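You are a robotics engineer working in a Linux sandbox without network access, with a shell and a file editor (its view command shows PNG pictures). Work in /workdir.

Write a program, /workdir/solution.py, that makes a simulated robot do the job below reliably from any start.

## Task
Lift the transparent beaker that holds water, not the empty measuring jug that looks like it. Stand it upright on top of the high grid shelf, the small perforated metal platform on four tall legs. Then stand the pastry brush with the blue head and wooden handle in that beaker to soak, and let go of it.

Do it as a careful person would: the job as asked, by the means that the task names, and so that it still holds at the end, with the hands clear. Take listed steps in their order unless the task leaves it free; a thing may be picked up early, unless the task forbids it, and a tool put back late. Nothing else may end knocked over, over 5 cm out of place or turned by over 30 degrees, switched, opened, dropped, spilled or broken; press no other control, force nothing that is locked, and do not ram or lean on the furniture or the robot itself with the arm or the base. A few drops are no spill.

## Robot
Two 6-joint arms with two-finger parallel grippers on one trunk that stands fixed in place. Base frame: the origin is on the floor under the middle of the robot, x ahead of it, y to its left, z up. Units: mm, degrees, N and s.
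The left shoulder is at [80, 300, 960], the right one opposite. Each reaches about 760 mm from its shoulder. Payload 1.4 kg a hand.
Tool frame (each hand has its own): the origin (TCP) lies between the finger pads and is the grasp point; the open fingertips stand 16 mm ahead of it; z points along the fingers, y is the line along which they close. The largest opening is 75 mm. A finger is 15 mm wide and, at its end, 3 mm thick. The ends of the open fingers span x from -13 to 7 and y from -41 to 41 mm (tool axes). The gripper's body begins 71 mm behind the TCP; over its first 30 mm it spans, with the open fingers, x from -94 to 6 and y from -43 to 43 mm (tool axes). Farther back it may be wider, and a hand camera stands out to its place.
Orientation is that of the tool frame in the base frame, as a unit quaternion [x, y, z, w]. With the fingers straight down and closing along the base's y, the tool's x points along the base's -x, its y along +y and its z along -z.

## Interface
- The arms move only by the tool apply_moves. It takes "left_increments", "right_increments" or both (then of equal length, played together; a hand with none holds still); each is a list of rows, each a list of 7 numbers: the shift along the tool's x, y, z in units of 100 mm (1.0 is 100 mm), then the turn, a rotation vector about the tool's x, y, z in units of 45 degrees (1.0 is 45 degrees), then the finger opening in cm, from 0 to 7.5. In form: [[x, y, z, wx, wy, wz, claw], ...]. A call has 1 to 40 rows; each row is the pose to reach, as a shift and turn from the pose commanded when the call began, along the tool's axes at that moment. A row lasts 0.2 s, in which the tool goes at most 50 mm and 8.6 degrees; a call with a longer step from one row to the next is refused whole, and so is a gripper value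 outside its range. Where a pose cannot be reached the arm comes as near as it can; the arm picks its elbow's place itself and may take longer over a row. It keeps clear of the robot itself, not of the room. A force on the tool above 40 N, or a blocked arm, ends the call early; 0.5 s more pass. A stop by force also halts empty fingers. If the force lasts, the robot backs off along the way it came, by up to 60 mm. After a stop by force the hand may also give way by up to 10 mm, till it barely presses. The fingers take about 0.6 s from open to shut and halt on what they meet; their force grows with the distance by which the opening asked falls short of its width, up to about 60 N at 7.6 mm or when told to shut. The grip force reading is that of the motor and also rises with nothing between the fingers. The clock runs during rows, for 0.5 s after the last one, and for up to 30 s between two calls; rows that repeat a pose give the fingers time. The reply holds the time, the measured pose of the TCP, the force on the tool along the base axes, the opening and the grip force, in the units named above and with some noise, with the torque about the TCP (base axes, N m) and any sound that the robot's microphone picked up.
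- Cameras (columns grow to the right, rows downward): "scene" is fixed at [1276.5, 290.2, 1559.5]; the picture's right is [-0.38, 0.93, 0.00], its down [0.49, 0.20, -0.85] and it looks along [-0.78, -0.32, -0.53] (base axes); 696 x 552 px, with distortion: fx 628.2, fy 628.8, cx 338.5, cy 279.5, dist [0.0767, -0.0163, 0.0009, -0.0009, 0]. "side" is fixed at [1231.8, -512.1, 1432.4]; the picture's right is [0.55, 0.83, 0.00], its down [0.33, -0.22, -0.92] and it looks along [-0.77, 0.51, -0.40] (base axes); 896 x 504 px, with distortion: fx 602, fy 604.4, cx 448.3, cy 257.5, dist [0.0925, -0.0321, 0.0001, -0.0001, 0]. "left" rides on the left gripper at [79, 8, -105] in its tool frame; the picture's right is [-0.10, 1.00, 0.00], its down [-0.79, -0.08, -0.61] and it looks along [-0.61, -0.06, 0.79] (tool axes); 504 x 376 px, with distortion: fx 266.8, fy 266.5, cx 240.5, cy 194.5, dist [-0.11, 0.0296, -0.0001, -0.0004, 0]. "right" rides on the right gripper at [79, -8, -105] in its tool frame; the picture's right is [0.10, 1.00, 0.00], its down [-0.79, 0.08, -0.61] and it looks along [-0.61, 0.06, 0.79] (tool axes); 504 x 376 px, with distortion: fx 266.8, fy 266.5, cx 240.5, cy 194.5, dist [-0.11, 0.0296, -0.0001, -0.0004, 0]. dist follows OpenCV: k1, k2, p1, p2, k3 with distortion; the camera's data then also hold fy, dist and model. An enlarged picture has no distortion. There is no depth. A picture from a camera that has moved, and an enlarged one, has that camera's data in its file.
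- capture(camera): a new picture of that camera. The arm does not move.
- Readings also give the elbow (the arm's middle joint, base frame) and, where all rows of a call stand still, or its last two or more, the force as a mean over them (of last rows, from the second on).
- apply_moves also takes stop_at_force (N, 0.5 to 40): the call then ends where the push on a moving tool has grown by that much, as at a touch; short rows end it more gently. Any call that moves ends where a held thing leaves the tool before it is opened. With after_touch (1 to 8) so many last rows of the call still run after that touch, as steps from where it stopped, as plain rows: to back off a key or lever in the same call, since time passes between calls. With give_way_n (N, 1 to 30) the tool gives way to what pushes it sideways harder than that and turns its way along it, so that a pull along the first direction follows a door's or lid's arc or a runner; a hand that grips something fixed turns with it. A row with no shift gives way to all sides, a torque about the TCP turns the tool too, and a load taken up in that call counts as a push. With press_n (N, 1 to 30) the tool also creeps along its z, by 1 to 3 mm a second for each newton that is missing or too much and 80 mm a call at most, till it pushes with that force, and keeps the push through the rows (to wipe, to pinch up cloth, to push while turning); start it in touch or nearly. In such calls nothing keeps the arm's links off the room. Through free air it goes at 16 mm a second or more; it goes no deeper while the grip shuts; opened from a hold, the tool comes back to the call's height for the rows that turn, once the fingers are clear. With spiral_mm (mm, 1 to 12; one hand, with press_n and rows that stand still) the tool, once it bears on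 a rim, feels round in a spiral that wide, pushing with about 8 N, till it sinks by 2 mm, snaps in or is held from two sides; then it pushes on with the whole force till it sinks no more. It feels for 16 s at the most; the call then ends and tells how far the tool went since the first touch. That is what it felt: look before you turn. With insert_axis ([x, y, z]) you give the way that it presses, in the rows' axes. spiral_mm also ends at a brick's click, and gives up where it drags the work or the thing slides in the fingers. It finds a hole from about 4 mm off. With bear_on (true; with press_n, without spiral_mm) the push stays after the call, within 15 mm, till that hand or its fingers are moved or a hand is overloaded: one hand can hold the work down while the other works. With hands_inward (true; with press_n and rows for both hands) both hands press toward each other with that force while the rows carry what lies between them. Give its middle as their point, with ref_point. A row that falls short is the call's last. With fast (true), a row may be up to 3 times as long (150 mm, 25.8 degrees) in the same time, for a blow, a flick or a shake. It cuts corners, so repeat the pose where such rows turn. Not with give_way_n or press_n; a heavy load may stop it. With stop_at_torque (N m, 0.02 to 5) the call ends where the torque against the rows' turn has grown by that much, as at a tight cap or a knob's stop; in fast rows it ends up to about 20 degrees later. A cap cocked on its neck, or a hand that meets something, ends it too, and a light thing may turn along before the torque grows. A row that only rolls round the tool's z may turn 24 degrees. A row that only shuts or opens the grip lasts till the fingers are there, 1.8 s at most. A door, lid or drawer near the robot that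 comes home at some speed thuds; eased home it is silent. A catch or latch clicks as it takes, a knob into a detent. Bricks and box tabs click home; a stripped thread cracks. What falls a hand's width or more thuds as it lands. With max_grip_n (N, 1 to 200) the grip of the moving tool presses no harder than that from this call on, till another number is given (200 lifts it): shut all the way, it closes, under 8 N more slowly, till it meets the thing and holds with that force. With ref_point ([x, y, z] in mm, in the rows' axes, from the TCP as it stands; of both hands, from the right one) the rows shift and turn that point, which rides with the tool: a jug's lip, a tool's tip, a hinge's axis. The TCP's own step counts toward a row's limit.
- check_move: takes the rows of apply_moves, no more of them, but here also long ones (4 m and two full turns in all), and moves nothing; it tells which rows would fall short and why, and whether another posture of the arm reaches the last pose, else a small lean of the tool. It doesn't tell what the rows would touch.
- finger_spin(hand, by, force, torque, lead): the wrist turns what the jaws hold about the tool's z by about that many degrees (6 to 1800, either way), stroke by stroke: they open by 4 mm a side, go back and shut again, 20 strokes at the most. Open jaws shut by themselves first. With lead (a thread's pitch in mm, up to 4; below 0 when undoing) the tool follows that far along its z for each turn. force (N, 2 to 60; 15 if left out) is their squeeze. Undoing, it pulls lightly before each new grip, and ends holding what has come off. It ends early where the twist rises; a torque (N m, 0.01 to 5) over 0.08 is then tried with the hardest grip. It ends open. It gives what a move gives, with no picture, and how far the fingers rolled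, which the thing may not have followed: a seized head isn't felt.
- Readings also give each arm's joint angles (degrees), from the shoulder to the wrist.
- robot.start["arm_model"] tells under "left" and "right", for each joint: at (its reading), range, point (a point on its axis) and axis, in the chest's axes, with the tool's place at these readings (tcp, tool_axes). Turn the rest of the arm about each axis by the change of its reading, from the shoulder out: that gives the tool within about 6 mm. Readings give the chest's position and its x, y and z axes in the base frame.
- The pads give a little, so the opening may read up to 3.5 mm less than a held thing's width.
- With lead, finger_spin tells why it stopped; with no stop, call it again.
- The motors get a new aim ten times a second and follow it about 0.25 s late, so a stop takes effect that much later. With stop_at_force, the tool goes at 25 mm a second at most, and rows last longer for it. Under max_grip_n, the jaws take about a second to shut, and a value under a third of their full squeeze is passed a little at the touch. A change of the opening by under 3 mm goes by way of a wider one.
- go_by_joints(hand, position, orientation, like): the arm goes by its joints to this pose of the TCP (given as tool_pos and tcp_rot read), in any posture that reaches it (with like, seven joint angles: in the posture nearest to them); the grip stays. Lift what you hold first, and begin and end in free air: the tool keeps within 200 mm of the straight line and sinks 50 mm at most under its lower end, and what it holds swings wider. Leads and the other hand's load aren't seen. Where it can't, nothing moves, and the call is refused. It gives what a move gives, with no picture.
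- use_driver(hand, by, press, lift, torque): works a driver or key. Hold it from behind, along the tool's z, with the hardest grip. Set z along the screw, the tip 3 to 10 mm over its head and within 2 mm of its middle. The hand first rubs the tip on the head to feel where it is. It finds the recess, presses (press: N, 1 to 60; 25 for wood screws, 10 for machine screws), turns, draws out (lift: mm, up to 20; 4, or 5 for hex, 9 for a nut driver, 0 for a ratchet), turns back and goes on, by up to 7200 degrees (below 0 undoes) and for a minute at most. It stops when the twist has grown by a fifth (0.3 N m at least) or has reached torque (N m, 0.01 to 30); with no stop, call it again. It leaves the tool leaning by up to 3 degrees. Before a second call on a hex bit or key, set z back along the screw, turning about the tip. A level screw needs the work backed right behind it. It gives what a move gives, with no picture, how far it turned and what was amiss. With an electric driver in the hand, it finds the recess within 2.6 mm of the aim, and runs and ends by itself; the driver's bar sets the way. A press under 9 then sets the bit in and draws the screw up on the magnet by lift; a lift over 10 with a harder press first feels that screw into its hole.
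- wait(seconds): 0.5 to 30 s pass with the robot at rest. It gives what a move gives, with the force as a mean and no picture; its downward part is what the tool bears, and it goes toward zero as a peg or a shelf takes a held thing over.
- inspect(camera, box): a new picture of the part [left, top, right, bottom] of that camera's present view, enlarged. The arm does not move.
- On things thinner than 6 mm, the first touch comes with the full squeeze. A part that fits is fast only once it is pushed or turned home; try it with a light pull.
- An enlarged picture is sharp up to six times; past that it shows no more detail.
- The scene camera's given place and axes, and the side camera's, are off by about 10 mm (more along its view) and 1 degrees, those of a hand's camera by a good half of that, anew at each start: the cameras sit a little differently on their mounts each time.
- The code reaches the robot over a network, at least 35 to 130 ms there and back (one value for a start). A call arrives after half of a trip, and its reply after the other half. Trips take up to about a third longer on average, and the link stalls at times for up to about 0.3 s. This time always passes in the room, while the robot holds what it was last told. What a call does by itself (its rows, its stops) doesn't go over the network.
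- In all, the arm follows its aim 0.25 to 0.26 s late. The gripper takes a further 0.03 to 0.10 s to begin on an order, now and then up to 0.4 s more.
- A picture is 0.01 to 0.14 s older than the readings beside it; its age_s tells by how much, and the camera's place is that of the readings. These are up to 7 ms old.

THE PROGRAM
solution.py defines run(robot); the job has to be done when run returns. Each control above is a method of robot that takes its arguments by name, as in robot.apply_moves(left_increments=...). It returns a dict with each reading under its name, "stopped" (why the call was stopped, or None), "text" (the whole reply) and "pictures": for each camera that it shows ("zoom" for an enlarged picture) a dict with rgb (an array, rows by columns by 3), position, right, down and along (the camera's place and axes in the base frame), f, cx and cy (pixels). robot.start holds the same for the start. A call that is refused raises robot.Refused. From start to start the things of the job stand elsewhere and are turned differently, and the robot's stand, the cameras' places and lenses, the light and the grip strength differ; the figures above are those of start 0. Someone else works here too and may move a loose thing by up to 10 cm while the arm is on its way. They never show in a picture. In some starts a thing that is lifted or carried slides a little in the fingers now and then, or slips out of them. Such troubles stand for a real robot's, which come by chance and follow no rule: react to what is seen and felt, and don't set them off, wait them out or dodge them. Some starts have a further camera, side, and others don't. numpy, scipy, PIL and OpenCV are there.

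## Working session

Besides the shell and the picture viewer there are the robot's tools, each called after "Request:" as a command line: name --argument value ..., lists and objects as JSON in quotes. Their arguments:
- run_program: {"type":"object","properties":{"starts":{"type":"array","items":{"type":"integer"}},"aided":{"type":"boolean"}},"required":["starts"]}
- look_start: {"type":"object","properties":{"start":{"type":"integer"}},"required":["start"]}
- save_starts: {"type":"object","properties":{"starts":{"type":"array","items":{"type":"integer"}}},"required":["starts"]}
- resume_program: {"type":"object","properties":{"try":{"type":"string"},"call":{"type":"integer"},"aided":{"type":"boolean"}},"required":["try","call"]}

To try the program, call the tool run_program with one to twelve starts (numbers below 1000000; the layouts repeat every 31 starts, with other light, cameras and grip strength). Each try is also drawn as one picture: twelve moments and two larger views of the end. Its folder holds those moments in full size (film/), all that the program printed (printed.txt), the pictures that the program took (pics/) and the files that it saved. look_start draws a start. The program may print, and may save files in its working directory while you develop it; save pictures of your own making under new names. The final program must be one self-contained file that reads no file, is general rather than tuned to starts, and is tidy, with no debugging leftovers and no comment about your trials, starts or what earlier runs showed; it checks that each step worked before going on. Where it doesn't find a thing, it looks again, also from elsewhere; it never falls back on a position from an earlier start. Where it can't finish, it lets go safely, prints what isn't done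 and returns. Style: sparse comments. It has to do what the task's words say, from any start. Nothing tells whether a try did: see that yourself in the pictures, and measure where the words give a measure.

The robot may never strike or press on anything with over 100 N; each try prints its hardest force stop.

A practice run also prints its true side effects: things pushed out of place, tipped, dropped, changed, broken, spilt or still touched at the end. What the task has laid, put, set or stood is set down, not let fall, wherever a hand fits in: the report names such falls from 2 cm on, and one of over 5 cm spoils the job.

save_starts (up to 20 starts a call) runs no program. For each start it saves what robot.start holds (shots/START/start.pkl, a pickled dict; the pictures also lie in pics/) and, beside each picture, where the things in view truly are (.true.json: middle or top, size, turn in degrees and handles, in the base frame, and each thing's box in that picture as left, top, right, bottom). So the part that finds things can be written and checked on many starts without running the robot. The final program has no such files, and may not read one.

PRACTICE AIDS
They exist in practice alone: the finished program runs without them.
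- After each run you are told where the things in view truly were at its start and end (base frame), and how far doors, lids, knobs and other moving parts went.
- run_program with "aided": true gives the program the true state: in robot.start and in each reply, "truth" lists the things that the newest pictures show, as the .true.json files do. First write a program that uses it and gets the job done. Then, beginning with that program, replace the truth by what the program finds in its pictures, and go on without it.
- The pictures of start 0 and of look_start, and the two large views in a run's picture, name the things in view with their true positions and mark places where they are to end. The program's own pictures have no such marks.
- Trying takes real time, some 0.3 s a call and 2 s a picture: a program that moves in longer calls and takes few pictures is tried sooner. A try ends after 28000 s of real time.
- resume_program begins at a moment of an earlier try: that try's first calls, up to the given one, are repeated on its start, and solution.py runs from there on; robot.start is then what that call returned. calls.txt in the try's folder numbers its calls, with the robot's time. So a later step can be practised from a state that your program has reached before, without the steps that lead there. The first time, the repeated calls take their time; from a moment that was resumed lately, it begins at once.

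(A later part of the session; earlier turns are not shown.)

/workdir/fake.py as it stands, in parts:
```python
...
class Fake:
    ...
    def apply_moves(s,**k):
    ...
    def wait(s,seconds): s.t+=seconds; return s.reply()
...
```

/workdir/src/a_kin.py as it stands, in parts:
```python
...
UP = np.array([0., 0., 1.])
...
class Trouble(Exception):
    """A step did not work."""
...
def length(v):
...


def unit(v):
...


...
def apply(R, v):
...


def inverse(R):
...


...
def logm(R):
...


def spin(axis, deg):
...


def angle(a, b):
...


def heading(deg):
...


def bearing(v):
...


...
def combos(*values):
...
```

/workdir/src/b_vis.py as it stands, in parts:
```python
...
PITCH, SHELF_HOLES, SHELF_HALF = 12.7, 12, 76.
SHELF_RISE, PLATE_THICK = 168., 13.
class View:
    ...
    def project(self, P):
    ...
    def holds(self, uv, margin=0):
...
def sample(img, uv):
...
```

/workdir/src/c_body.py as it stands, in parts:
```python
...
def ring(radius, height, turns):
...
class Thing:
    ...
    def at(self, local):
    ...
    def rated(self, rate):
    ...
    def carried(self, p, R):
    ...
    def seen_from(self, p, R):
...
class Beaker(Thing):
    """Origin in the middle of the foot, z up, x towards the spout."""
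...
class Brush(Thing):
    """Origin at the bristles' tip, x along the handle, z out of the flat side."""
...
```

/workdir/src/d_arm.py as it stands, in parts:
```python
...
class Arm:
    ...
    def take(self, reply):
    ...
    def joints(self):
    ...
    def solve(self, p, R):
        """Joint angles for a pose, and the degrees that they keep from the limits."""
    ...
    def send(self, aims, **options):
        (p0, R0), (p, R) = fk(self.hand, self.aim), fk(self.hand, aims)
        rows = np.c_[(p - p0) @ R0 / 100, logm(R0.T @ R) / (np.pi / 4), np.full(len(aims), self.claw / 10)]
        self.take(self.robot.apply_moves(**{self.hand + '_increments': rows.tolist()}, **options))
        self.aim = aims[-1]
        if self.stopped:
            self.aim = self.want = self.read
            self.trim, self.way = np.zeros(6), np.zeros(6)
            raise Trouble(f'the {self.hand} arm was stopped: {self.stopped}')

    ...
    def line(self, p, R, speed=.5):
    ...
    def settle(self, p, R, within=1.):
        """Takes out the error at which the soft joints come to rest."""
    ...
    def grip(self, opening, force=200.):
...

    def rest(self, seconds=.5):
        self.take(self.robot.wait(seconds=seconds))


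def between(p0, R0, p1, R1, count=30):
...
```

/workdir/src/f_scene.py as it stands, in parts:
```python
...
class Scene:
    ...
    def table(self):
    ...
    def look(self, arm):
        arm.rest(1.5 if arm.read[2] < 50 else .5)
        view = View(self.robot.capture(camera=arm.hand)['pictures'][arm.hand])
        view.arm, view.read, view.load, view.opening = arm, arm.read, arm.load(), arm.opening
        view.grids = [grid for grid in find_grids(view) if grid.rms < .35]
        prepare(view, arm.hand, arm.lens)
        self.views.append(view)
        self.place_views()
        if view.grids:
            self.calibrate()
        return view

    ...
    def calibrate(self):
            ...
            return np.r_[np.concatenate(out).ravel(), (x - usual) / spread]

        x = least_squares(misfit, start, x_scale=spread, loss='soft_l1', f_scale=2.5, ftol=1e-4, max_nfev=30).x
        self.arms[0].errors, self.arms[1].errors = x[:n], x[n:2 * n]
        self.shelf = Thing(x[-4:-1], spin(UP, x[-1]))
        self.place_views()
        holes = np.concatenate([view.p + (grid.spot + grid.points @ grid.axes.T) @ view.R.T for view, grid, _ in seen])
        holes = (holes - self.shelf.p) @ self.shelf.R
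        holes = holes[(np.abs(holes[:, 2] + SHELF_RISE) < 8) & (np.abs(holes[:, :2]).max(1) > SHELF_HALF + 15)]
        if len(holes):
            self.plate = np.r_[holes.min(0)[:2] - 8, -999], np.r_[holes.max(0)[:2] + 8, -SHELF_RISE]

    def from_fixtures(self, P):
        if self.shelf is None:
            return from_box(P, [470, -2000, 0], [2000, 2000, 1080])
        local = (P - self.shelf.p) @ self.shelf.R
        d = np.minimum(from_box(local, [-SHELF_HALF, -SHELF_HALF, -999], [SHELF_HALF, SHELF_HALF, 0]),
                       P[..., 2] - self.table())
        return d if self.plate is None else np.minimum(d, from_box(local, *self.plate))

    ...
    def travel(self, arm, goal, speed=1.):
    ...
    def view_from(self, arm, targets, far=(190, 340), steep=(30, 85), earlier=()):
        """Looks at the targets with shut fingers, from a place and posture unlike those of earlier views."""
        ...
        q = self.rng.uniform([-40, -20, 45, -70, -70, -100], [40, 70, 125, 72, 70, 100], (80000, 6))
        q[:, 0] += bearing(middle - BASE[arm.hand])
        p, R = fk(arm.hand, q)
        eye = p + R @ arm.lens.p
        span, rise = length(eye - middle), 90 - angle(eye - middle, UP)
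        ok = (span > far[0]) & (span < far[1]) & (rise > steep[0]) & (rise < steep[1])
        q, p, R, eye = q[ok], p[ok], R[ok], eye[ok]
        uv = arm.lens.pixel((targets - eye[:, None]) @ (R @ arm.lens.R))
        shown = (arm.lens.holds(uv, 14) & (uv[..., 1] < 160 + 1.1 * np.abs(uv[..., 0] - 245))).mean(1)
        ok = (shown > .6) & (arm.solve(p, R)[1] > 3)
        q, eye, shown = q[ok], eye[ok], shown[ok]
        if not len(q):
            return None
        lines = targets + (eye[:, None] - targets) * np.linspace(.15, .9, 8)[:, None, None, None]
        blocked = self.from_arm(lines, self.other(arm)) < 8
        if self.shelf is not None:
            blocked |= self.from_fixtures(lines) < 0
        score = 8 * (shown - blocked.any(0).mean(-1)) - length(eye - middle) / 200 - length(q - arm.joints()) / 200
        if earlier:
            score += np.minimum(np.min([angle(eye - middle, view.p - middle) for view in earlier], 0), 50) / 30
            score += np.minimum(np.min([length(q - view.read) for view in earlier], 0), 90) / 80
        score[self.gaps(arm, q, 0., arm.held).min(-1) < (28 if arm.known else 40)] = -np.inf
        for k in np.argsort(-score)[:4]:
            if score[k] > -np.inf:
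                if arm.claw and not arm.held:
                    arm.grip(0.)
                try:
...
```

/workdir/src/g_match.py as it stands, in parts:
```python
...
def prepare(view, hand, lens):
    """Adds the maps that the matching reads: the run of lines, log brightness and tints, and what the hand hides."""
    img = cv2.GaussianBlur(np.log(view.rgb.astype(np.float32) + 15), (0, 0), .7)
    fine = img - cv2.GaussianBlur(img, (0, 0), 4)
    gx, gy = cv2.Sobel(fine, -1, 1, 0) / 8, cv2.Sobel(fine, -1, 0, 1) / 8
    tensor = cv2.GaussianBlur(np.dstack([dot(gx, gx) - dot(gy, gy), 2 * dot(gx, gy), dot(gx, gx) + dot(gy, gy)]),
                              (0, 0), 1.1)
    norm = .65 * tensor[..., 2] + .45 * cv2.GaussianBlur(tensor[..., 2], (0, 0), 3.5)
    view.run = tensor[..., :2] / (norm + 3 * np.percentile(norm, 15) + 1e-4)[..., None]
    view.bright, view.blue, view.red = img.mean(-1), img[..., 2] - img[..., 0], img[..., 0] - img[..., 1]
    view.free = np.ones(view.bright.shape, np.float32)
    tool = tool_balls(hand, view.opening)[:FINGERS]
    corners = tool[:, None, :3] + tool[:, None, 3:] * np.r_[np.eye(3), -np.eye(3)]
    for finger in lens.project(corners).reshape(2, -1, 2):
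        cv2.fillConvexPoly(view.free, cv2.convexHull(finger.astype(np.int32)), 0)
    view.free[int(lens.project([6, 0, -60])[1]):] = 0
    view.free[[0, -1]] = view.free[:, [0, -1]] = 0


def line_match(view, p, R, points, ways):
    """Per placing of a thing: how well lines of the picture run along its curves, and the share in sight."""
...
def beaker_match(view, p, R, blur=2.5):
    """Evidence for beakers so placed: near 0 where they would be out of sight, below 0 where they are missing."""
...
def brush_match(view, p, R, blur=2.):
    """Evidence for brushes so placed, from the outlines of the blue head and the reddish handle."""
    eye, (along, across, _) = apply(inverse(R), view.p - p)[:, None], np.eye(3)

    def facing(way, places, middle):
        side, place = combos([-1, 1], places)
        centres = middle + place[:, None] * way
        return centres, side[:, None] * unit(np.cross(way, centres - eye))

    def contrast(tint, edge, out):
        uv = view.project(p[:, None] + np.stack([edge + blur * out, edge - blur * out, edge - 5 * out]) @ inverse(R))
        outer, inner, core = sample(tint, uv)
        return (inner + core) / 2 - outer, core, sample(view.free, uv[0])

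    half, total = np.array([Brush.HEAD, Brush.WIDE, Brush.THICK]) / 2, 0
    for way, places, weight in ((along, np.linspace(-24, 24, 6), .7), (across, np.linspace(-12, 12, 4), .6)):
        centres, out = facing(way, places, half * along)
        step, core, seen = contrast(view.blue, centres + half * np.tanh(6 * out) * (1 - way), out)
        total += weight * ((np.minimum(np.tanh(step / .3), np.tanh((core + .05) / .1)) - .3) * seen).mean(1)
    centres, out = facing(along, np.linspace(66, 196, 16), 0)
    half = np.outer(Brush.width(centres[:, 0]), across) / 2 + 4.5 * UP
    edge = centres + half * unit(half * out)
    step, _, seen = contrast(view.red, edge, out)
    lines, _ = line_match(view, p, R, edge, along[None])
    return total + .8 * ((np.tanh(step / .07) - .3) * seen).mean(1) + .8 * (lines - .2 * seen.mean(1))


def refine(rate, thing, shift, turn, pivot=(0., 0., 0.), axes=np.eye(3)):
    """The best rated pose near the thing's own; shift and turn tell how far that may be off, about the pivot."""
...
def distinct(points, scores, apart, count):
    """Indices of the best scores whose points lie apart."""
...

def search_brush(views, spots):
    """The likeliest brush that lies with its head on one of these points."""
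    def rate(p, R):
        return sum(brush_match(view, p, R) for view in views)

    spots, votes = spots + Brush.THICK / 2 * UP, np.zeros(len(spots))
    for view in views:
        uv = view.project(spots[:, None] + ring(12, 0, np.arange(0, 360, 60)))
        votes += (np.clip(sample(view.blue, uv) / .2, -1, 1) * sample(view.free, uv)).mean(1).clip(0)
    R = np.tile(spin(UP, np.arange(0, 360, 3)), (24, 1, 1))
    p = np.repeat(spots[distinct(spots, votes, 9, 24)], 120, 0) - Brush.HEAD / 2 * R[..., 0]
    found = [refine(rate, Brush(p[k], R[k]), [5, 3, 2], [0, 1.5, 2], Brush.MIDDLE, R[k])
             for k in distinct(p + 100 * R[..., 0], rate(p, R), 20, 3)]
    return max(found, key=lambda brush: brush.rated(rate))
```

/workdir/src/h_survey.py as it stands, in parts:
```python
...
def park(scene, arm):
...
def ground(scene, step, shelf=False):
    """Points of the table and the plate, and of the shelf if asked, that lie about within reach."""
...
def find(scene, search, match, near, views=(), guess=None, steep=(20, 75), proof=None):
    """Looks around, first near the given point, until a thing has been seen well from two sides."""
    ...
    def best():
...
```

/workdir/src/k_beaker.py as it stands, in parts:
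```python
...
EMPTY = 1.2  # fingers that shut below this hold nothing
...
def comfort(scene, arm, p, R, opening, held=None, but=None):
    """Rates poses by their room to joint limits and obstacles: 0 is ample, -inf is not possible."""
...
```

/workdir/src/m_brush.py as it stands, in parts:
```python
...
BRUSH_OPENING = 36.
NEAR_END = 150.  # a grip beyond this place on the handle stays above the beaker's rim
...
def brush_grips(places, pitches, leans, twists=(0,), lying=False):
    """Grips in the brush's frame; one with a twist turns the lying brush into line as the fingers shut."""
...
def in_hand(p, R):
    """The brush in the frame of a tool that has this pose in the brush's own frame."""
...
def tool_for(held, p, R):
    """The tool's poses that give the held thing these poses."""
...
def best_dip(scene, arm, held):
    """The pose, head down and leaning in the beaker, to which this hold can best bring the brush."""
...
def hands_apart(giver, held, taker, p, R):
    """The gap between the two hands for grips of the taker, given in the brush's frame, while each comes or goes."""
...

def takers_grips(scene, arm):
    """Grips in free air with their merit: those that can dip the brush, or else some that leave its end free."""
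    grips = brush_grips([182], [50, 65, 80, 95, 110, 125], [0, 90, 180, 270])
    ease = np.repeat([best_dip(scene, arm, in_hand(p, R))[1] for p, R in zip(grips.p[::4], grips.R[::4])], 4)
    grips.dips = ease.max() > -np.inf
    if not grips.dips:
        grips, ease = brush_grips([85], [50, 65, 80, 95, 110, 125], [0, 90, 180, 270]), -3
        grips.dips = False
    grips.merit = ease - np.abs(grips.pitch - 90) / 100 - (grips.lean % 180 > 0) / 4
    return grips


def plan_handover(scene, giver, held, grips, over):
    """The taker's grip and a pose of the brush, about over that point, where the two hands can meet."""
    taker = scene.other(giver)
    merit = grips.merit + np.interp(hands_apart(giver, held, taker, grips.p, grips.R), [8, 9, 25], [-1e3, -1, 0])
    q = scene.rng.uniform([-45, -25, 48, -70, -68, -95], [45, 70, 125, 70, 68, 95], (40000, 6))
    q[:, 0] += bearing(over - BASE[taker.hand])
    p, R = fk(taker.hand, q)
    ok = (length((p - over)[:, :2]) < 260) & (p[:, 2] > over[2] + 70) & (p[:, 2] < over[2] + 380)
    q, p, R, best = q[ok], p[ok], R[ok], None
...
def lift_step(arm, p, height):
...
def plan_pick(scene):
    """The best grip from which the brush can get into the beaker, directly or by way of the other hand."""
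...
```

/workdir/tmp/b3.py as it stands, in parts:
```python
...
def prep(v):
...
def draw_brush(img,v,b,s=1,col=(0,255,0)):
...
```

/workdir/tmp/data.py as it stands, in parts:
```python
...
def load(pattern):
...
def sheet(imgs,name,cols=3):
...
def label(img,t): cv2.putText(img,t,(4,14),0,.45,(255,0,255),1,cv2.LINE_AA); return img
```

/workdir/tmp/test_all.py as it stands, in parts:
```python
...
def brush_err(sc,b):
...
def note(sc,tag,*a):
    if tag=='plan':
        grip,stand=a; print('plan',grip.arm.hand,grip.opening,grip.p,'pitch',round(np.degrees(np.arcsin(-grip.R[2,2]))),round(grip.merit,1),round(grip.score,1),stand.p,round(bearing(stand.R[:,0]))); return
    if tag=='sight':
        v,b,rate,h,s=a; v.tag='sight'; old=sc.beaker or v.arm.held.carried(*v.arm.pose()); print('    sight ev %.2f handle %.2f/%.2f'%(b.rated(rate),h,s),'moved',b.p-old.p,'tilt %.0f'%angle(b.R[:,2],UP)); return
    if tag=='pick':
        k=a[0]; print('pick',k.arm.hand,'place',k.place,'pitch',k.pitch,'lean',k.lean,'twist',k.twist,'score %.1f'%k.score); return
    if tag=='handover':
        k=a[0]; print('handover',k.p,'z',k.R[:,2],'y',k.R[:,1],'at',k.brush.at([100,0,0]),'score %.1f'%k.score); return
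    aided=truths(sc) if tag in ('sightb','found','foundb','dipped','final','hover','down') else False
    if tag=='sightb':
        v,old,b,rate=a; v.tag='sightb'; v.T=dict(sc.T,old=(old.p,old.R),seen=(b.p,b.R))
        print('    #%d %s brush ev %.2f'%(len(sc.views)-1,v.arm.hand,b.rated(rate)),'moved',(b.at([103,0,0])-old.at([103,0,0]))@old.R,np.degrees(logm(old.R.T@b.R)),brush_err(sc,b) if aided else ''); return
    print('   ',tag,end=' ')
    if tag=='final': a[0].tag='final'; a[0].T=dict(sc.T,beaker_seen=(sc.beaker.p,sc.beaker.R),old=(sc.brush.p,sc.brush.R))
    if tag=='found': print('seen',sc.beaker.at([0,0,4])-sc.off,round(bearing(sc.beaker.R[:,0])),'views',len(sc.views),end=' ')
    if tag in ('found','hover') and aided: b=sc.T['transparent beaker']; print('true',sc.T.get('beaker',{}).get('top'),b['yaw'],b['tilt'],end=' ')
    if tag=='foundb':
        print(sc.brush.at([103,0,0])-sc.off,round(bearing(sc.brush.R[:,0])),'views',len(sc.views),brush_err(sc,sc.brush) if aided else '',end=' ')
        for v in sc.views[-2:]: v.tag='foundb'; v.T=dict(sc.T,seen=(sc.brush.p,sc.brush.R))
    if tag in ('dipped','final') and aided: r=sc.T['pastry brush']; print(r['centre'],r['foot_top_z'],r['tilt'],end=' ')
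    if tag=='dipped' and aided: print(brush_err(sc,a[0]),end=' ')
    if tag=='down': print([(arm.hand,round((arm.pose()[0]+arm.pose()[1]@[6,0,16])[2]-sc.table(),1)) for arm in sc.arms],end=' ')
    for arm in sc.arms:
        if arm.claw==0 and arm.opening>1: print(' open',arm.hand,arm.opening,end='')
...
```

View /workdir/tmp/m.png

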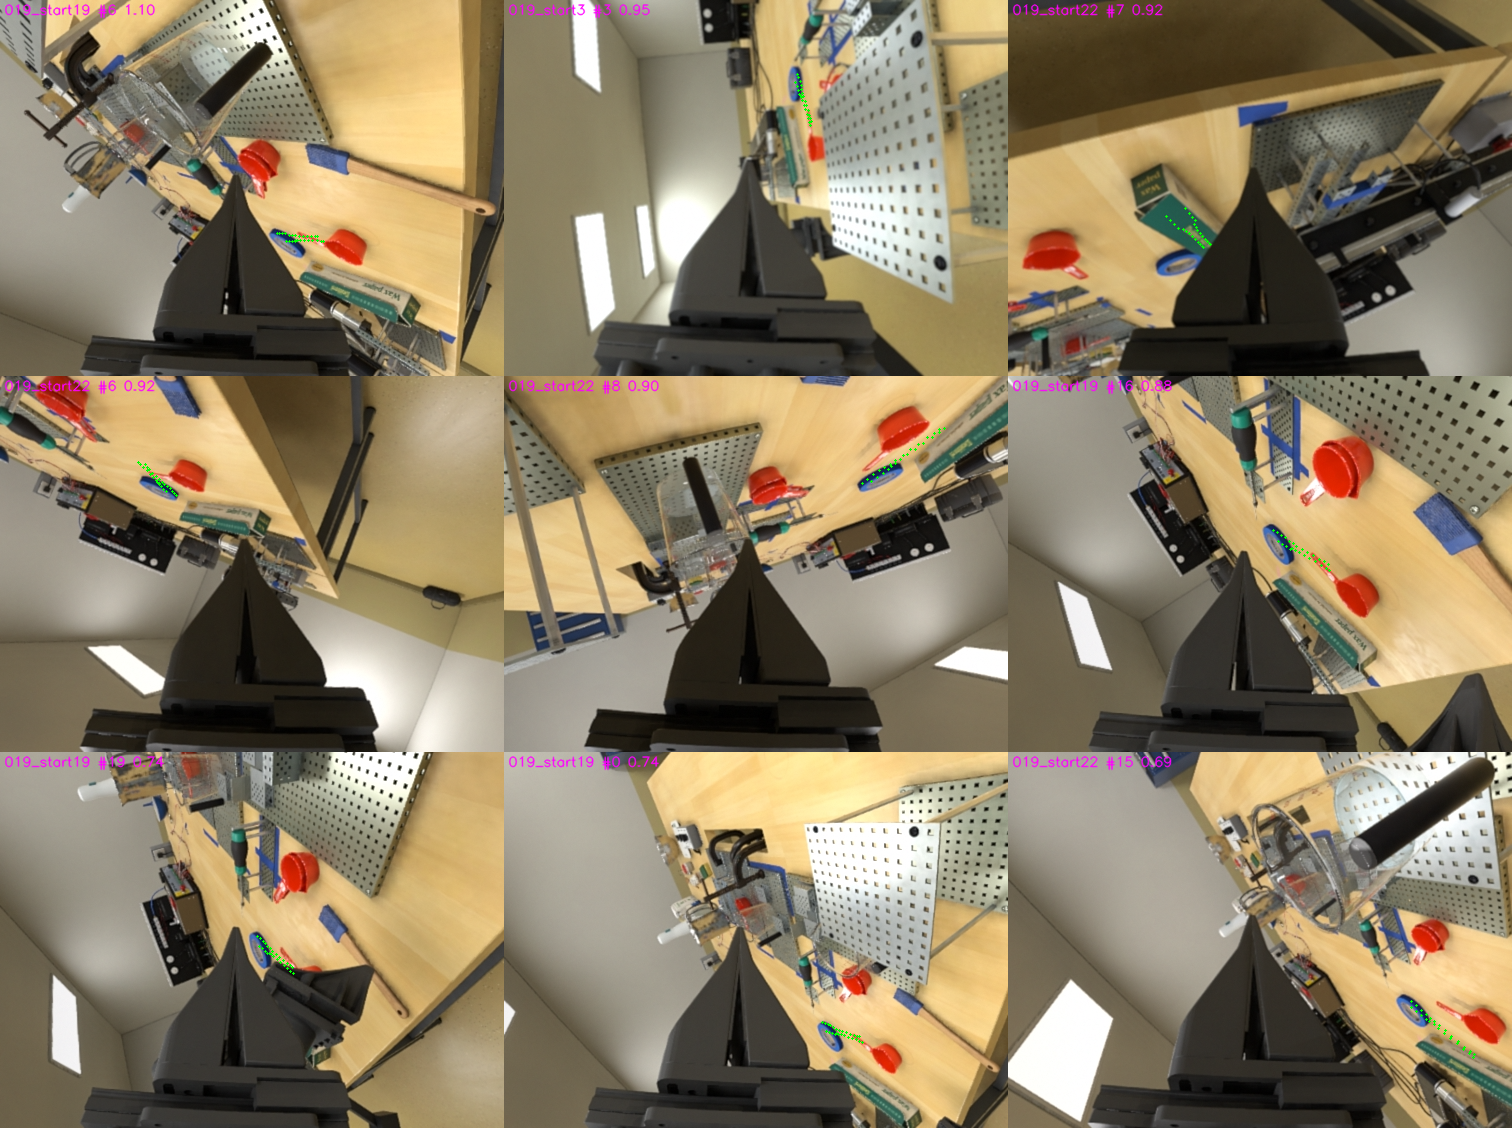

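```bash
cd /workdir && cat > tmp/b5.py <<'EOF'
from b3 import *
np.set_printoptions(precision=2)
for n,D,V in load(sys.argv[1]):
    for k,v in enumerate(V):
        if v.tag not in('foundb','final') and not (v.tag=='sightb' and v.opening<1): continue
        prep(v); b=Brush(*v.T.get('seen',v.T.get('old'))); img=cv2.GaussianBlur(np.log(v.rgb.astype(np.float32)+15),(0,0),.7)
        def col(P):
            c=np.median(sample(img,v.project(b.at(P))),0); return np.array([c[2]-c[0],c[2]-c[1],c[0]-c[1],c.mean()])
        print(n[-7:],k,v.tag,'head',col([[x,y,0] for x in (10,25,45) for y in (-8,0,8)]),'handle',col([[x,0,0] for x in range(70,190,10)]),'beside',col([[x,y,0] for x in range(70,190,20) for y in (-20,20)]))
EOF
python tmp/b5.py '019_*'
```

```text
_start0 16 foundb head [ 0.19  0.11 -0.08  4.86] handle [-0.56 -0.36  0.2   5.09] beside [-0.39 -0.27  0.12  5.35]
_start0 17 foundb head [ 0.37  0.25 -0.12  4.35] handle [-0.65 -0.4   0.24  4.81] beside [-0.6  -0.43  0.17  4.94]
_start0 20 sightb head [ 0.29  0.19 -0.1   4.44] handle [-0.65 -0.4   0.25  4.52] beside [-0.57 -0.41  0.16  5.04]
_start0 23 sightb head [ 0.08  0.07 -0.01  4.04] handle [-0.79 -0.49  0.3   4.47] beside [-0.22 -0.2   0.02  5.12]
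_start0 24 sightb head [ 0.22  0.12 -0.1   3.94] handle [-0.86 -0.55  0.31  4.29] beside [-0.13 -0.11  0.02  5.23]
_start0 25 final head [-0.14 -0.07  0.07  4.77] handle [-0.21 -0.14  0.07  4.74] beside [-0.3  -0.16  0.13  4.76]
_start0 26 final head [-0.09 -0.1  -0.01  4.65] handle [-0.39 -0.29  0.09  4.98] beside [-0.74 -0.49  0.25  4.39]
start19 15 foundb head [ 0.44  0.27 -0.17  4.72] handle [-0.5  -0.32  0.18  5.03] beside [-0.51 -0.39  0.12  5.07]
start19 16 foundb head [ 0.45  0.31 -0.13  4.81] handle [-0.55 -0.33  0.22  5.2 ] beside [-0.53 -0.37  0.16  5.27]
start19 25 foundb head [ 0.41  0.25 -0.16  4.82] handle [-0.56 -0.35  0.21  5.13] beside [-0.59 -0.42  0.17  5.12]
start19 26 foundb head [ 0.39  0.27 -0.12  4.63] handle [-0.48 -0.3   0.18  4.91] beside [-0.45 -0.33  0.12  5.  ]
start19 29 sightb head [ 0.37  0.25 -0.11  4.75] handle [-0.59 -0.35  0.24  4.75] beside [-0.63 -0.39  0.24  4.81]
start19 32 sightb head [ 0.62  0.46 -0.15  4.62] handle [-1.06 -0.31  0.75  4.79] beside [-0.31 -0.23  0.08  4.75]
start19 33 sightb head [ 0.26  0.21 -0.05  4.35] handle [-0.75 -0.47  0.28  4.58] beside [-0.35 -0.22  0.13  4.97]
start19 34 sightb head [ 0.36  0.23 -0.12  4.07] handle [-0.58 -0.36  0.23  4.56] beside [-0.16 -0.11  0.05  4.86]
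start19 35 final head [0.09 0.13 0.04 4.21] handle [-0.58 -0.37  0.21  4.48] beside [-0.38 -0.23  0.16  4.74]
start19 36 final head [ 0.34  0.25 -0.08  4.31] handle [-0.67 -0.41  0.26  4.6 ] beside [-0.11 -0.1   0.01  5.09]
start22 18 foundb head [ 0.37  0.25 -0.11  4.62] handle [-0.5  -0.31  0.2   5.14] beside [-0.41 -0.28  0.13  5.27]
start22 19 foundb head [ 0.32  0.26 -0.06  4.55] handle [-0.55 -0.32  0.23  5.04] beside [-0.5  -0.34  0.16  5.18]
start22 23 foundb head [ 0.43  0.31 -0.12  4.74] handle [-0.54 -0.33  0.2   5.06] beside [-0.52 -0.38  0.14  4.99]
start22 24 foundb head [ 0.41  0.28 -0.12  4.67] handle [-0.53 -0.32  0.21  5.08] beside [-0.52 -0.36  0.16  5.14]
_start3 23 foundb head [ 0.31  0.24 -0.07  4.54] handle [-0.55 -0.34  0.22  5.01] beside [-0.51 -0.36  0.15  5.1 ]
_start3 24 foundb head [ 0.45  0.31 -0.15  4.66] handle [-0.54 -0.34  0.2   5.12] beside [-0.54 -0.41  0.14  5.21]
_start3 28 foundb head [ 0.38  0.27 -0.11  4.57] handle [-0.59 -0.36  0.23  4.9 ] beside [-0.58 -0.4   0.18  5.02]
_start3 29 foundb head [ 0.47  0.32 -0.14  4.78] handle [-0.54 -0.34  0.2   5.13] beside [-0.55 -0.41  0.14  5.23]
_start3 32 sightb head [ 0.45  0.32 -0.14  4.71] handle [-0.81 -0.5   0.31  4.68] beside [-0.5  -0.3   0.2   5.19]
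_start3 33 sightb head [ 0.21  0.14 -0.07  4.16] handle [-0.75 -0.48  0.26  4.55] beside [-0.08 -0.08  0.    5.4 ]
_start3 34 final head [-0.04 -0.03  0.01  4.44] handle [-0.38 -0.22  0.16  4.54] beside [-0.18 -0.11  0.07  4.57]
_start3 35 final head [-0.02  0.05  0.07  4.87] handle [-0.16 -0.16 -0.    5.22] beside [-0.4  -0.2   0.2   5.05]
```

```bash
cd /workdir && python - <<'EOF'
s=open('src/g_match.py').read()
s=s.replace("""    view.bright, view.blue, view.red = img.mean(-1), img[..., 2] - img[..., 0], img[..., 0] - img[..., 1]
""","""    red = img[..., 0] - img[..., 1]
    view.bright, view.blue, view.wood = img.mean(-1), img[..., 2] - img[..., :2].max(-1), np.minimum(red, 1.2 - 2 * red)
""")
s=s.replace("np.minimum(np.tanh(step / .3), np.tanh((core + .05) / .1))","np.tanh(np.minimum(step / .25, (core + .03) / .08))")
s=s.replace("""    step, _, seen = contrast(view.red, edge, out)
    lines, _ = line_match(view, p, R, edge, along[None])
    return total + .8 * ((np.tanh(step / .07) - .3) * seen).mean(1) + .8 * (lines - .2 * seen.mean(1))
""","""    step, core, seen = contrast(view.wood, edge, out)
    total += .8 * ((np.tanh(np.minimum(step, core - .08) / .06) - .3) * seen).mean(1)
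    total += .8 * (line_match(view, p, R, edge, along[None])[0] - .2 * seen.mean(1))
    return total * np.minimum(450 / length(eye[:, 0]), 1)
""")
a=s.index('def search_brush')
s=s[:a]+'''def search_brush(views, spots):
    """The likeliest brush that lies with its head on one of these points."""
    def rate(p, R, blur=2.):
        return sum(brush_match(view, p, R, blur) for view in views)

    spots, votes = spots + Brush.THICK / 2 * UP, np.zeros(len(spots))
    for view in views:
        uv = view.project(spots[:, None, None] + np.array([ring(r, 0, np.arange(0, 360, 45)) for r in (13, 42)]))
        inner, outer = (np.clip(sample(view.blue, uv) / .1, 0, 1) * sample(view.free, uv)).mean(2).T
        votes += np.maximum(inner - outer, 0) * np.minimum(450 / length(spots - view.p), 1)
    R = np.tile(spin(UP, np.arange(0, 360, 3)), (30, 1, 1))
    p = np.repeat(spots[distinct(spots, votes, 10, 30)], 120, 0) - Brush.HEAD / 2 * R[..., 0]
    found = [refine(rate, Brush(p[k], R[k]), [5, 3, 2], [0, 1.5, 2], Brush.MIDDLE, R[k])
             for k in distinct(p + 100 * R[..., 0], rate(p, R, 3.5), 30, 4)]
    return max(found, key=lambda brush: brush.rated(rate))
'''
open('src/g_match.py','w').write(s)
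s=open('src/f_scene.py').read()
a=s.index("        holes = holes[(np.abs(holes[:, 2] + SHELF_RISE)"); b=s.index("    def from_fixtures")
s=s[:a]+'''        off = np.abs(holes[:, :2]).max(1)
        holes = holes[(np.abs(holes[:, 2] + SHELF_RISE) < 8) & (off > SHELF_HALF + 15) & (off < 450)]
        if len(holes):
            low, high = np.percentile(holes[:, :2], [1, 99], axis=0)
            self.plate = np.r_[low - 7, -999], np.r_[high + 7, -SHELF_RISE]

'''+s[b:]
open('src/f_scene.py','w').write(s)
EOF
python tmp/b4.py '019_*'
```

```text
_start0#0 1.62  _start0#1 -0.11!  _start0#2 0.19!  _start0#3 0.00!  _start0#4 -0.10!  _start0#5 1.31  _start0#6 -0.38!  _start0#7 0.17!  _start0#8 -0.40!  _start0#13 0.00!  _start0#14 -0.17!  _start0#15 1.50  _start0#16 1.75  _start0#17 1.90  
start19#0 0.86  start19#1 -0.38!  start19#2 -0.12!  start19#3 -0.26!  start19#4 -0.32!  start19#5 -0.26!  start19#6 1.45  start19#7 0.09!  start19#12 0.92  start19#13 -0.18!  start19#14 1.57!  start19#15 1.66  start19#16 1.21  start19#19 1.21!  start19#20 0.25!  start19#21 1.53  start19#22 0.45!  start19#23 0.20!  start19#24 1.69  start19#25 1.65!  start19#26 1.76  
start22#0 0.90  start22#1 -0.23!  start22#2 -0.26!  start22#3 -0.37!  start22#4 -0.35!  start22#5 0.04!  start22#6 0.80  start22#7 0.43!  start22#8 0.46!  start22#9 0.00!  start22#10 1.71  start22#15 0.26!  start22#16 -0.11!  start22#17 1.71  start22#18 1.81  start22#19 1.78  start22#22 1.55  start22#23 1.67  start22#24 1.77  
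_start3#0 0.59  _start3#1 -0.33!  _start3#2 -0.06!  _start3#3 0.01!  _start3#4 0.00!  _start3#5 -0.22!  _start3#6 -0.31!  _start3#7 0.90  _start3#8 -0.59!  _start3#9 -0.06!  _start3#14 -0.06!  _start3#15 0.62  _start3#20 0.16!  _start3#21 -0.17!  _start3#22 1.74  _start3#23 1.83  _start3#24 1.68  _start3#27 1.48  _start3#28 1.88  _start3#29 1.51  
```

View /workdir/tmp/m.png

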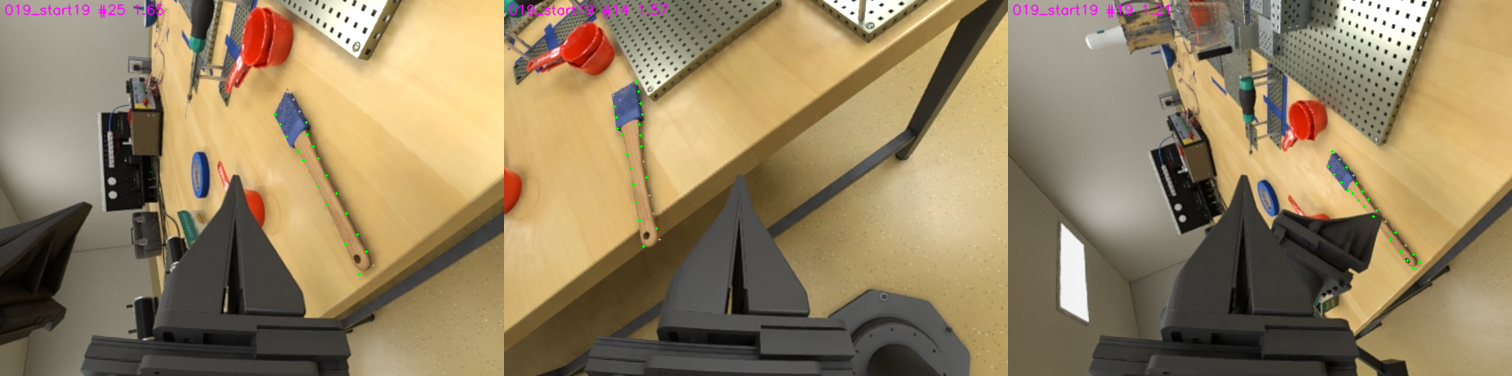

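```bash
cd /workdir && python - <<'EOF'
s=open('src/f_scene.py').read()
s=s.replace("""        arm.rest(1.5 if arm.read[2] < 50 else .5)
        view =""","""        reply = self.robot.wait(seconds=1.5 if arm.read[2] < 50 else .5)
        for either in self.arms:
            either.take(reply)
        view =""")
s=s.replace("""        shown = (arm.lens.holds(uv, 14) & (uv[..., 1] < 160 + 1.1 * np.abs(uv[..., 0] - 245))).mean(1)
""","""        over_fingers = 175 + 1.1 * np.abs(uv[..., 0] - 245) - uv[..., 1]
        shown = np.clip(np.minimum(np.minimum(uv, arm.lens.size - uv).min(-1), over_fingers) / 30, 0, 1).mean(1)
""")
s=s.replace("""        score = 8 * (shown - blocked.any(0).mean(-1)) - length(eye - middle) / 200 - length(q - arm.joints()) / 200
""","""        size = length(unit(targets - eye[:, None]).std(1))
        score = 10 * (shown - blocked.any(0).mean(-1)) + 6 * size - length(q - arm.joints()) / 200
""")
open('src/f_scene.py','w').write(s)
s=open('src/d_arm.py').read()
s=s.replace("""
    def rest(self, seconds=.5):
        self.take(self.robot.wait(seconds=seconds))
""","")
s=s.replace("""        self.take(self.robot.apply_moves(**{self.hand + '_increments': rows.tolist()}, **options))
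""","""        try:
            self.take(self.robot.apply_moves(**{self.hand + '_increments': rows.tolist()}, **options))
        except self.robot.Refused as refusal:
            raise Trouble(f'a move of the {self.hand} arm was refused: {refusal}') from None
""")
open('src/d_arm.py','w').write(s)
s=open('src/m_brush.py').read()
a=s.index('def takers_grips'); b=s.index('def plan_handover')
s=s[:a]+'''def takers_grips(scene, arm):
    """Grips in free air with their merit: those that can dip the brush, or else some that leave its end free."""
    pitches, leans = np.arange(50, 126, 15), np.arange(0, 360, 90)
    grips = brush_grips([168, 182], pitches, leans)
    ease = np.repeat([best_dip(scene, arm, in_hand(p, R))[1] for p, R in zip(grips.p[::4], grips.R[::4])], 4)
    dips = ease.max() > -np.inf
    if not dips:
        grips, ease = brush_grips([85], pitches, leans), -3
    grips.dips = dips
    grips.merit = ease - np.abs(grips.pitch - 90) / 100 - (grips.lean % 180 > 0) / 4 - (grips.place > 175) / 5
    return grips


'''+s[b:]
s+='''

def plan_laying(scene, arm, near):
    """A pose of the hand that lays the brush on the table near that point, as flat as its hold allows."""
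    turn, tilt, flip, x, y = combos(np.arange(0, 360, 15), [0, 12, 25, 40], np.arange(0, 360, 90), [0, 40], [-70, 0, 70])
    R = spin(UP, turn) @ spin([0., 1, 0], -tilt) @ spin([1., 0, 0], flip)
    body, p = Brush.BALLS[:, :3] @ inverse(R), near + np.c_[x, y, 0 * x] - R @ Brush.MIDDLE
    p[:, 2] = scene.table() + 7 - body[..., 2].min(1)
    ease = np.where(scene.from_fixtures(p[:, None] + body).min(1) > 6, -tilt / 10 - np.hypot(x, y) / 100, -np.inf)
    p, R = tool_for(arm.held, p, R)
    ease += np.min([comfort(scene, arm, p + up * UP, R, BRUSH_OPENING) for up in (12, 60)], 0)
    if ease.max() == -np.inf:
        raise Trouble('there is no place to lay the brush down')
    return p[ease.argmax()], R[ease.argmax()]
'''
open('src/m_brush.py','w').write(s)
s=open('src/g_match.py').read()
s=s.replace('''def search_brush(views, spots):
    """The likeliest brush that lies with its head on one of these points."""
    def rate(p, R, blur=2.):
        return sum(brush_match(view, p, R, blur) for view in views)

''','''def best_brush(views, p, R, odds, *freedom):
    """Refines the likeliest of these poses and returns the best."""
    def rate(p, R, blur=2.):
        return sum(brush_match(view, p, R, blur) for view in views)

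    likeliest = distinct(np.c_[p, p + Brush.LONG * R[..., 0]], rate(p, R, 3.5) + odds, 20, 4)
    found = [refine(rate, Brush(p[k], R[k]), *freedom[:3], R[k] @ freedom[3]) for k in likeliest]
    return found[np.argmax([brush.rated(rate) for brush in found] + (odds + 0 * p[:, 0])[likeliest])]


def search_brush(views, spots):
    """The likeliest brush that lies with its head on one of these points."""
''')
a=s.index("    found = [refine(rate, Brush(p[k], R[k]), [5, 3, 2]")
s=s[:a]+'''    return best_brush(views, p, R, 0, [5, 3, 2], [0, 2, 2], Brush.MIDDLE, np.eye(3))


def search_held(views, brush, p, R):
    """The brush in a hand that has this pose; between the pads it may have slid and turned."""
    turn, slide = combos(np.arange(-60, 61, 3), np.arange(-40, 41, 5))
    turned = spin(R[:, 1], turn)
    tips = p + apply(turned, brush.p - p + np.outer(slide, brush.R[:, 0]))
    side = unit(np.cross(brush.R[:, 0], R[:, 1]))
    axes = brush.R.T @ np.c_[brush.R[:, 0], np.cross(side, brush.R[:, 0]), side]
    return best_brush(views, tips, turned @ brush.R, -np.abs(turn) / 100 - np.abs(slide) / 150, [4, 3, 5], [12, 3, 1.5],
                      (p - brush.p) @ brush.R, axes)


def search_standing(views, beaker):
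    """The likeliest brush that leans head down in the beaker."""
    side, back, across, twist = combos(np.arange(0, 360, 8), np.arange(-32, 9, 10), [-15, 0, 15], [0, 45, 90, 135])
    tips = back[:, None] * heading(side) + across[:, None] * heading(side + 90) + 8 * UP
    way = ring(Beaker.RIM - 9, Beaker.HEIGHT, side) - tips
    R = spin(UP, bearing(way)) @ spin([0., 1, 0], angle(way, UP) - 90) @ spin([1., 0, 0], twist)
    return best_brush(views, beaker.p + tips, R, 0, [4, 4, 4], [15, 2.5, 2.5], Brush.MIDDLE, np.eye(3))
'''
s=s.replace('''def best_brush(views, p, R, odds, *freedom):''','''def best_brush(views, p, R, odds, shift, turn, pivot=Brush.MIDDLE, axes=np.eye(3)):''')
s=s.replace("*freedom[:3], R[k] @ freedom[3])","shift, turn, pivot, R[k] @ axes)").replace(", Brush.MIDDLE, np.eye(3))",")")
open('src/g_match.py','w').write(s)
EOF
cat > src/n_soak.py <<'EOF'


# ---------------------------------------------------------------- moving the brush

def ratings(match, views, thing):
    return np.array([match(view, thing.p[None], thing.R[None])[0] for view in views])


def find_brush(scene, near):
    def search(views):
        return search_brush(views, spots[np.abs(scene.from_fixtures(spots)) < 6])

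    scene.brush, spots = None, ground(scene, 4, shelf=True)
    scene.brush = find(scene, search, brush_match, near, steep=(35, 85))
    return scene.brush


def sight_brush(scene, arm, brush, shift, turn, pivot):
    """The brush as the camera of the hand that goes for it sees it."""
    view = scene.look(arm)

    def rate(p, R):
        return brush_match(view, p, R, 1.5)

    seen = refine(rate, brush, shift, turn, pivot, brush.R)
    scene.note('sightb', [view], brush, seen)
    if seen.rated(rate) < .3:
        raise Trouble('the brush is no longer where it was seen')
    return seen


def draw_back(arm, way):
    arm.grip(max(arm.claw, BRUSH_OPENING))
    p, R = arm.pose()
    arm.line(p + way, R, .3)


def pick_up(scene, pick):
    arm = pick.arm

    def pose(height):
        return scene.brush.at(pick.at) + lift_step(arm, scene.brush.p, height), scene.brush.R @ pick.turned

    def check():
        scene.brush = sight_brush(scene, arm, scene.brush, [3, 3, 1], [0, 0, 1.5], [pick.place, 0, 0])

    park(scene, scene.other(arm))
    arm.grip(pick.opening)
    above = pose(60)
    scene.travel(arm, arm.solve(*above)[0])
    try:
        check()
        arm.line(*pose(14), .4)
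        arm.settle(*pose(14), 1.5)
        check()
        p, R = pose(0)
        arm.settle(p + 12 * UP, R)
        arm.line(p - 5 * UP, R, .12)
        scene.note('down')
        arm.grip(0.)
        scene.note('shut')
        if not 5 < arm.opening < 30:
            arm.grip(pick.opening)
            raise Trouble('the fingers did not get the brush')
        arm.held, scene.brush = in_hand(pick.p, pick.R), None
    finally:
        arm.line(*above, .3)


def watch(scene, arm, count=1, also=np.zeros((0, 3))):
    """Lets the other hand's camera tell how the brush sits in this hand, from so many good views."""
    brush, views = arm.held.carried(*arm.pose()), []
    for _ in range(count + 2):
        view = scene.view_from(scene.other(arm), np.r_[brush.at(Brush.MARKS), also], (220, 420), (5, 70), views)
        if view is None or arm.opening < EMPTY:
            break
        views.append(view)
        seen = search_held(views, arm.held.carried(*arm.pose()), *arm.pose())
        scene.note('sightb', views, brush, seen)
        evidence = ratings(brush_match, views, seen)
        if (evidence > .7).sum() >= count:
            arm.held = seen.seen_from(*arm.pose())
            return views
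        if evidence.max() > .5:
            brush = seen
    raise Trouble('the brush was not seen well in the hand')


def hand_over(scene, giver, over):
    taker = scene.other(giver)
    watch(scene, giver)
    plan = plan_handover(scene, giver, giver.held, takers_grips(scene, taker), over)
    if plan is None:
        raise Trouble('the hands cannot meet')
    scene.note('handover', plan)

    def pose(back):
        brush = giver.held.carried(*giver.pose())
        return brush.at(plan.p - back * plan.R[:, 2]), brush.R @ plan.R

    def check():
        seen = sight_brush(scene, taker, giver.held.carried(*giver.pose()), [5, 4, 4], [0, 2, 2], plan.p)
        giver.held = seen.seen_from(*giver.pose())
        if hands_apart(giver, giver.held, taker, plan.p[None], plan.R[None])[0] < 2:
            raise Trouble('the brush has slid, and the hands would touch')

    park(scene, taker)
    scene.travel(giver, giver.solve(*tool_for(giver.held, plan.brush.p, plan.brush.R))[0])
    taker.grip(BRUSH_OPENING)
    scene.travel(taker, taker.solve(*pose(55))[0])
    check()
    leaver = taker
    try:
        taker.line(*pose(20), .3)
        taker.settle(*pose(20), 2.)
        check()
        taker.line(*pose(0), .2)
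        taker.settle(*pose(0), 1.5)
        taker.grip(0.)
        scene.note('taken')
        if not 4 < taker.opening < 30:
            raise Trouble('the other hand did not get the brush')
        leaver, taker.held, giver.held = giver, in_hand(plan.p, plan.R), None
    finally:
        draw_back(leaver, -55 * leaver.pose()[1][:, 2])


def can_dip(scene, arm):
    return (-arm.held.p @ arm.held.R)[0] > NEAR_END - 10 and best_dip(scene, arm, arm.held)[1] > -np.inf


def confirm_beaker(scene, views):
    def rate(p, R):
        return sum(beaker_match(view, p, R) for view in views)

    beaker = refine(rate, scene.beaker, [4, 4, 2], [0, 0, 2])
    scene.note('confirm', ratings(beaker_match, views, beaker), beaker)
    if ratings(beaker_match, views, beaker).max() < .4:
        raise Trouble('the beaker is no longer where it was seen')
    scene.beaker = beaker


def dip(scene, arm):
    """Lowers the brush head first to the beaker's bottom and lets it lean on the rim."""
    other, goal, tip = scene.other(arm), best_dip(scene, arm, arm.held)[0], scene.beaker.p
    p, R = tool_for(arm.held, goal.p, goal.R)
    park(scene, other)
    scene.travel(arm, arm.solve(p + 120 * UP, R)[0])
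    confirm_beaker(scene, watch(scene, arm, 2, scene.beaker.at(Beaker.MARKS)))
    goal.p += scene.beaker.p - tip
    p, R = tool_for(arm.held, goal.p, goal.R)
    if comfort(scene, arm, p + np.outer([0, 50, 120], UP), np.array([R] * 3), BRUSH_OPENING).min() == -np.inf:
        raise Trouble('the brush has slid too far for this posture')
    park(scene, other)
    for height in (120, 30):
        arm.line(p + height * UP, R, .3)
        arm.settle(p + height * UP, R, 2.)
    arm.line(p - 3 * UP, R, .15)
    scene.note('dipped', goal)
    arm.held, scene.brush = None, goal
    draw_back(arm, -75 * R[:, 2])


def soaks(scene):
    """Whether the brush is seen to stand in the beaker, with its head at the bottom."""
    targets, views = np.r_[scene.beaker.at(Beaker.MARKS), scene.beaker.at(ring(70, 190, np.arange(0, 360, 90)))], []
    scene.brush = scene.brush or Brush(scene.beaker.p, spin([0., 1, 0], -90))
    for arm in scene.arms * 2:
        view = scene.view_from(arm, targets, (240, 420), (10, 60), views)
        views += [view] if view else []
        if view and len(views) > 1:
            brush = search_standing(views, scene.beaker)
            scene.note('final', views, scene.brush, brush)
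            tip = brush.p - scene.beaker.p
            if np.sort(ratings(brush_match, views, brush))[-2] > .45 and length(tip[:2]) < 50 and tip[2] < 22:
                scene.brush = brush
                confirm_beaker(scene, views)
                return True
    return False


def lay_down(scene, arm, near):
    p, R = plan_laying(scene, arm, near)
    park(scene, scene.other(arm))
    scene.travel(arm, arm.solve(p + 60 * UP, R)[0])
    arm.line(p - 2 * UP, R, .2)
    arm.held = None
    draw_back(arm, 60 * UP)


def soak_brush(scene):
    near, failures, dipped = np.array([560., 0., 0.]), 0, False
    for turn in range(16):
        for arm in scene.arms:
            arm.held = arm.held if arm.opening >= EMPTY else None
        arm = next((arm for arm in scene.arms if arm.held), None)
        if arm is None:
            if dipped and soaks(scene):
                return
            if turn >= 12:
                break
            if find_brush(scene, near) is None:
                raise Trouble('the brush was not found')
            scene.note('foundb')
            near, pick, failures, dipped = scene.brush.at(Brush.MIDDLE), plan_pick(scene), 0, False
            if pick is None:
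                raise Trouble('the brush is out of reach')
            scene.note('pick', pick)
        try:
            if arm is None:
                pick_up(scene, pick)
            elif failures >= 3 or turn >= 14:
                lay_down(scene, arm, near)
            elif can_dip(scene, arm):
                dipped = True
                dip(scene, arm)
            else:
                hand_over(scene, arm, near)
        except Trouble as trouble:
            print(trouble)
            failures += 1
    raise Trouble('the brush could not be stood in the beaker')
EOF
python - <<'EOF'
s=open('/workdir/tmp/test_all.py').read()
a=s.index("    if tag=='sightb':"); b=s.index("    print('   ',tag,end=' ')")
s=s[:a]+'''    if tag=='confirm': print('    confirm',a[0].round(2).tolist(),a[1].p-sc.beaker.p); return
    if tag in('sightb','final'):
        vs,old,b=a
        for v in vs: v.tag=tag; v.T=dict(sc.T,old=(old.p,old.R),seen=(b.p,b.R),beaker_seen=(sc.beaker.p,sc.beaker.R))
        print('    #%d %s %s'%(len(sc.views)-1,v.arm.hand,tag),ratings(brush_match,vs,b).round(2).tolist(),'moved',(b.at([103,0,0])-old.at([103,0,0]))@old.R,np.degrees(logm(old.R.T@b.R)).round(),brush_err(sc,b) if aided else '',b.p-sc.beaker.p if tag=='final' else ''); return
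'''+s[b:]
s=s.replace("""    if tag=='final': a[0].tag='final'; a[0].T=dict(sc.T,beaker_seen=(sc.beaker.p,sc.beaker.R),old=(sc.brush.p,sc.brush.R))
""","").replace("[(arm.hand,round((arm.pose()[0]+arm.pose()[1]@[6,0,16])[2]-sc.table(),1)) for arm in sc.arms]","round(min((arm.pose()[0]+arm.pose()[1]@[6,0,16])[2]-sc.table() for arm in sc.arms),1)")
open('/workdir/tmp/test_all.py','w').write(s)
EOF
cat > tmp/b6.py <<'EOF'
from b3 import *
np.set_printoptions(precision=1)
out=[]
for n,D,V in load(sys.argv[1]):
    F=[v for v in V if v.tag=='final'][-2:]
    if not F: continue
    for v in F: prep(v)
    bk=Beaker(*F[0].T['beaker_seen']); t=time.time(); b=search_standing(F,bk); r=F[-1].T['pastry brush']
    print(n,ratings(brush_match,F,b).round(2).tolist(),b.p-bk.p,b.at([103,0,0])-D['off']-r['centre'],ratings(beaker_match,F,bk).round(2).tolist(),'t %.1f'%(time.time()-t))
    for v in F: im=v.rgb.copy(); draw_brush(im,v,b); out.append(label(im,n))
sheet(out[:12],'tmp/m.png',3)
EOF
python tmp/b6.py '019_*'; grep -n "\.rest(" src/[a-x]_*.py
```

```text
019_start0 [1.13, 0.08] [ 0.9 18.9  7.1] [ 1.6  0.2 -2.3] [1.04, 1.01] t 0.4
019_start19 [1.1, 0.44] [11.7  5.3 13.5] [-2.5  2.5  1.5] [1.08, 0.5] t 0.4
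019_start3 [0.82, 0.78] [  4.1 -16.7   0.9] [ 0.8 -4.9 -6.3] [0.97, 0.9] t 0.4
```

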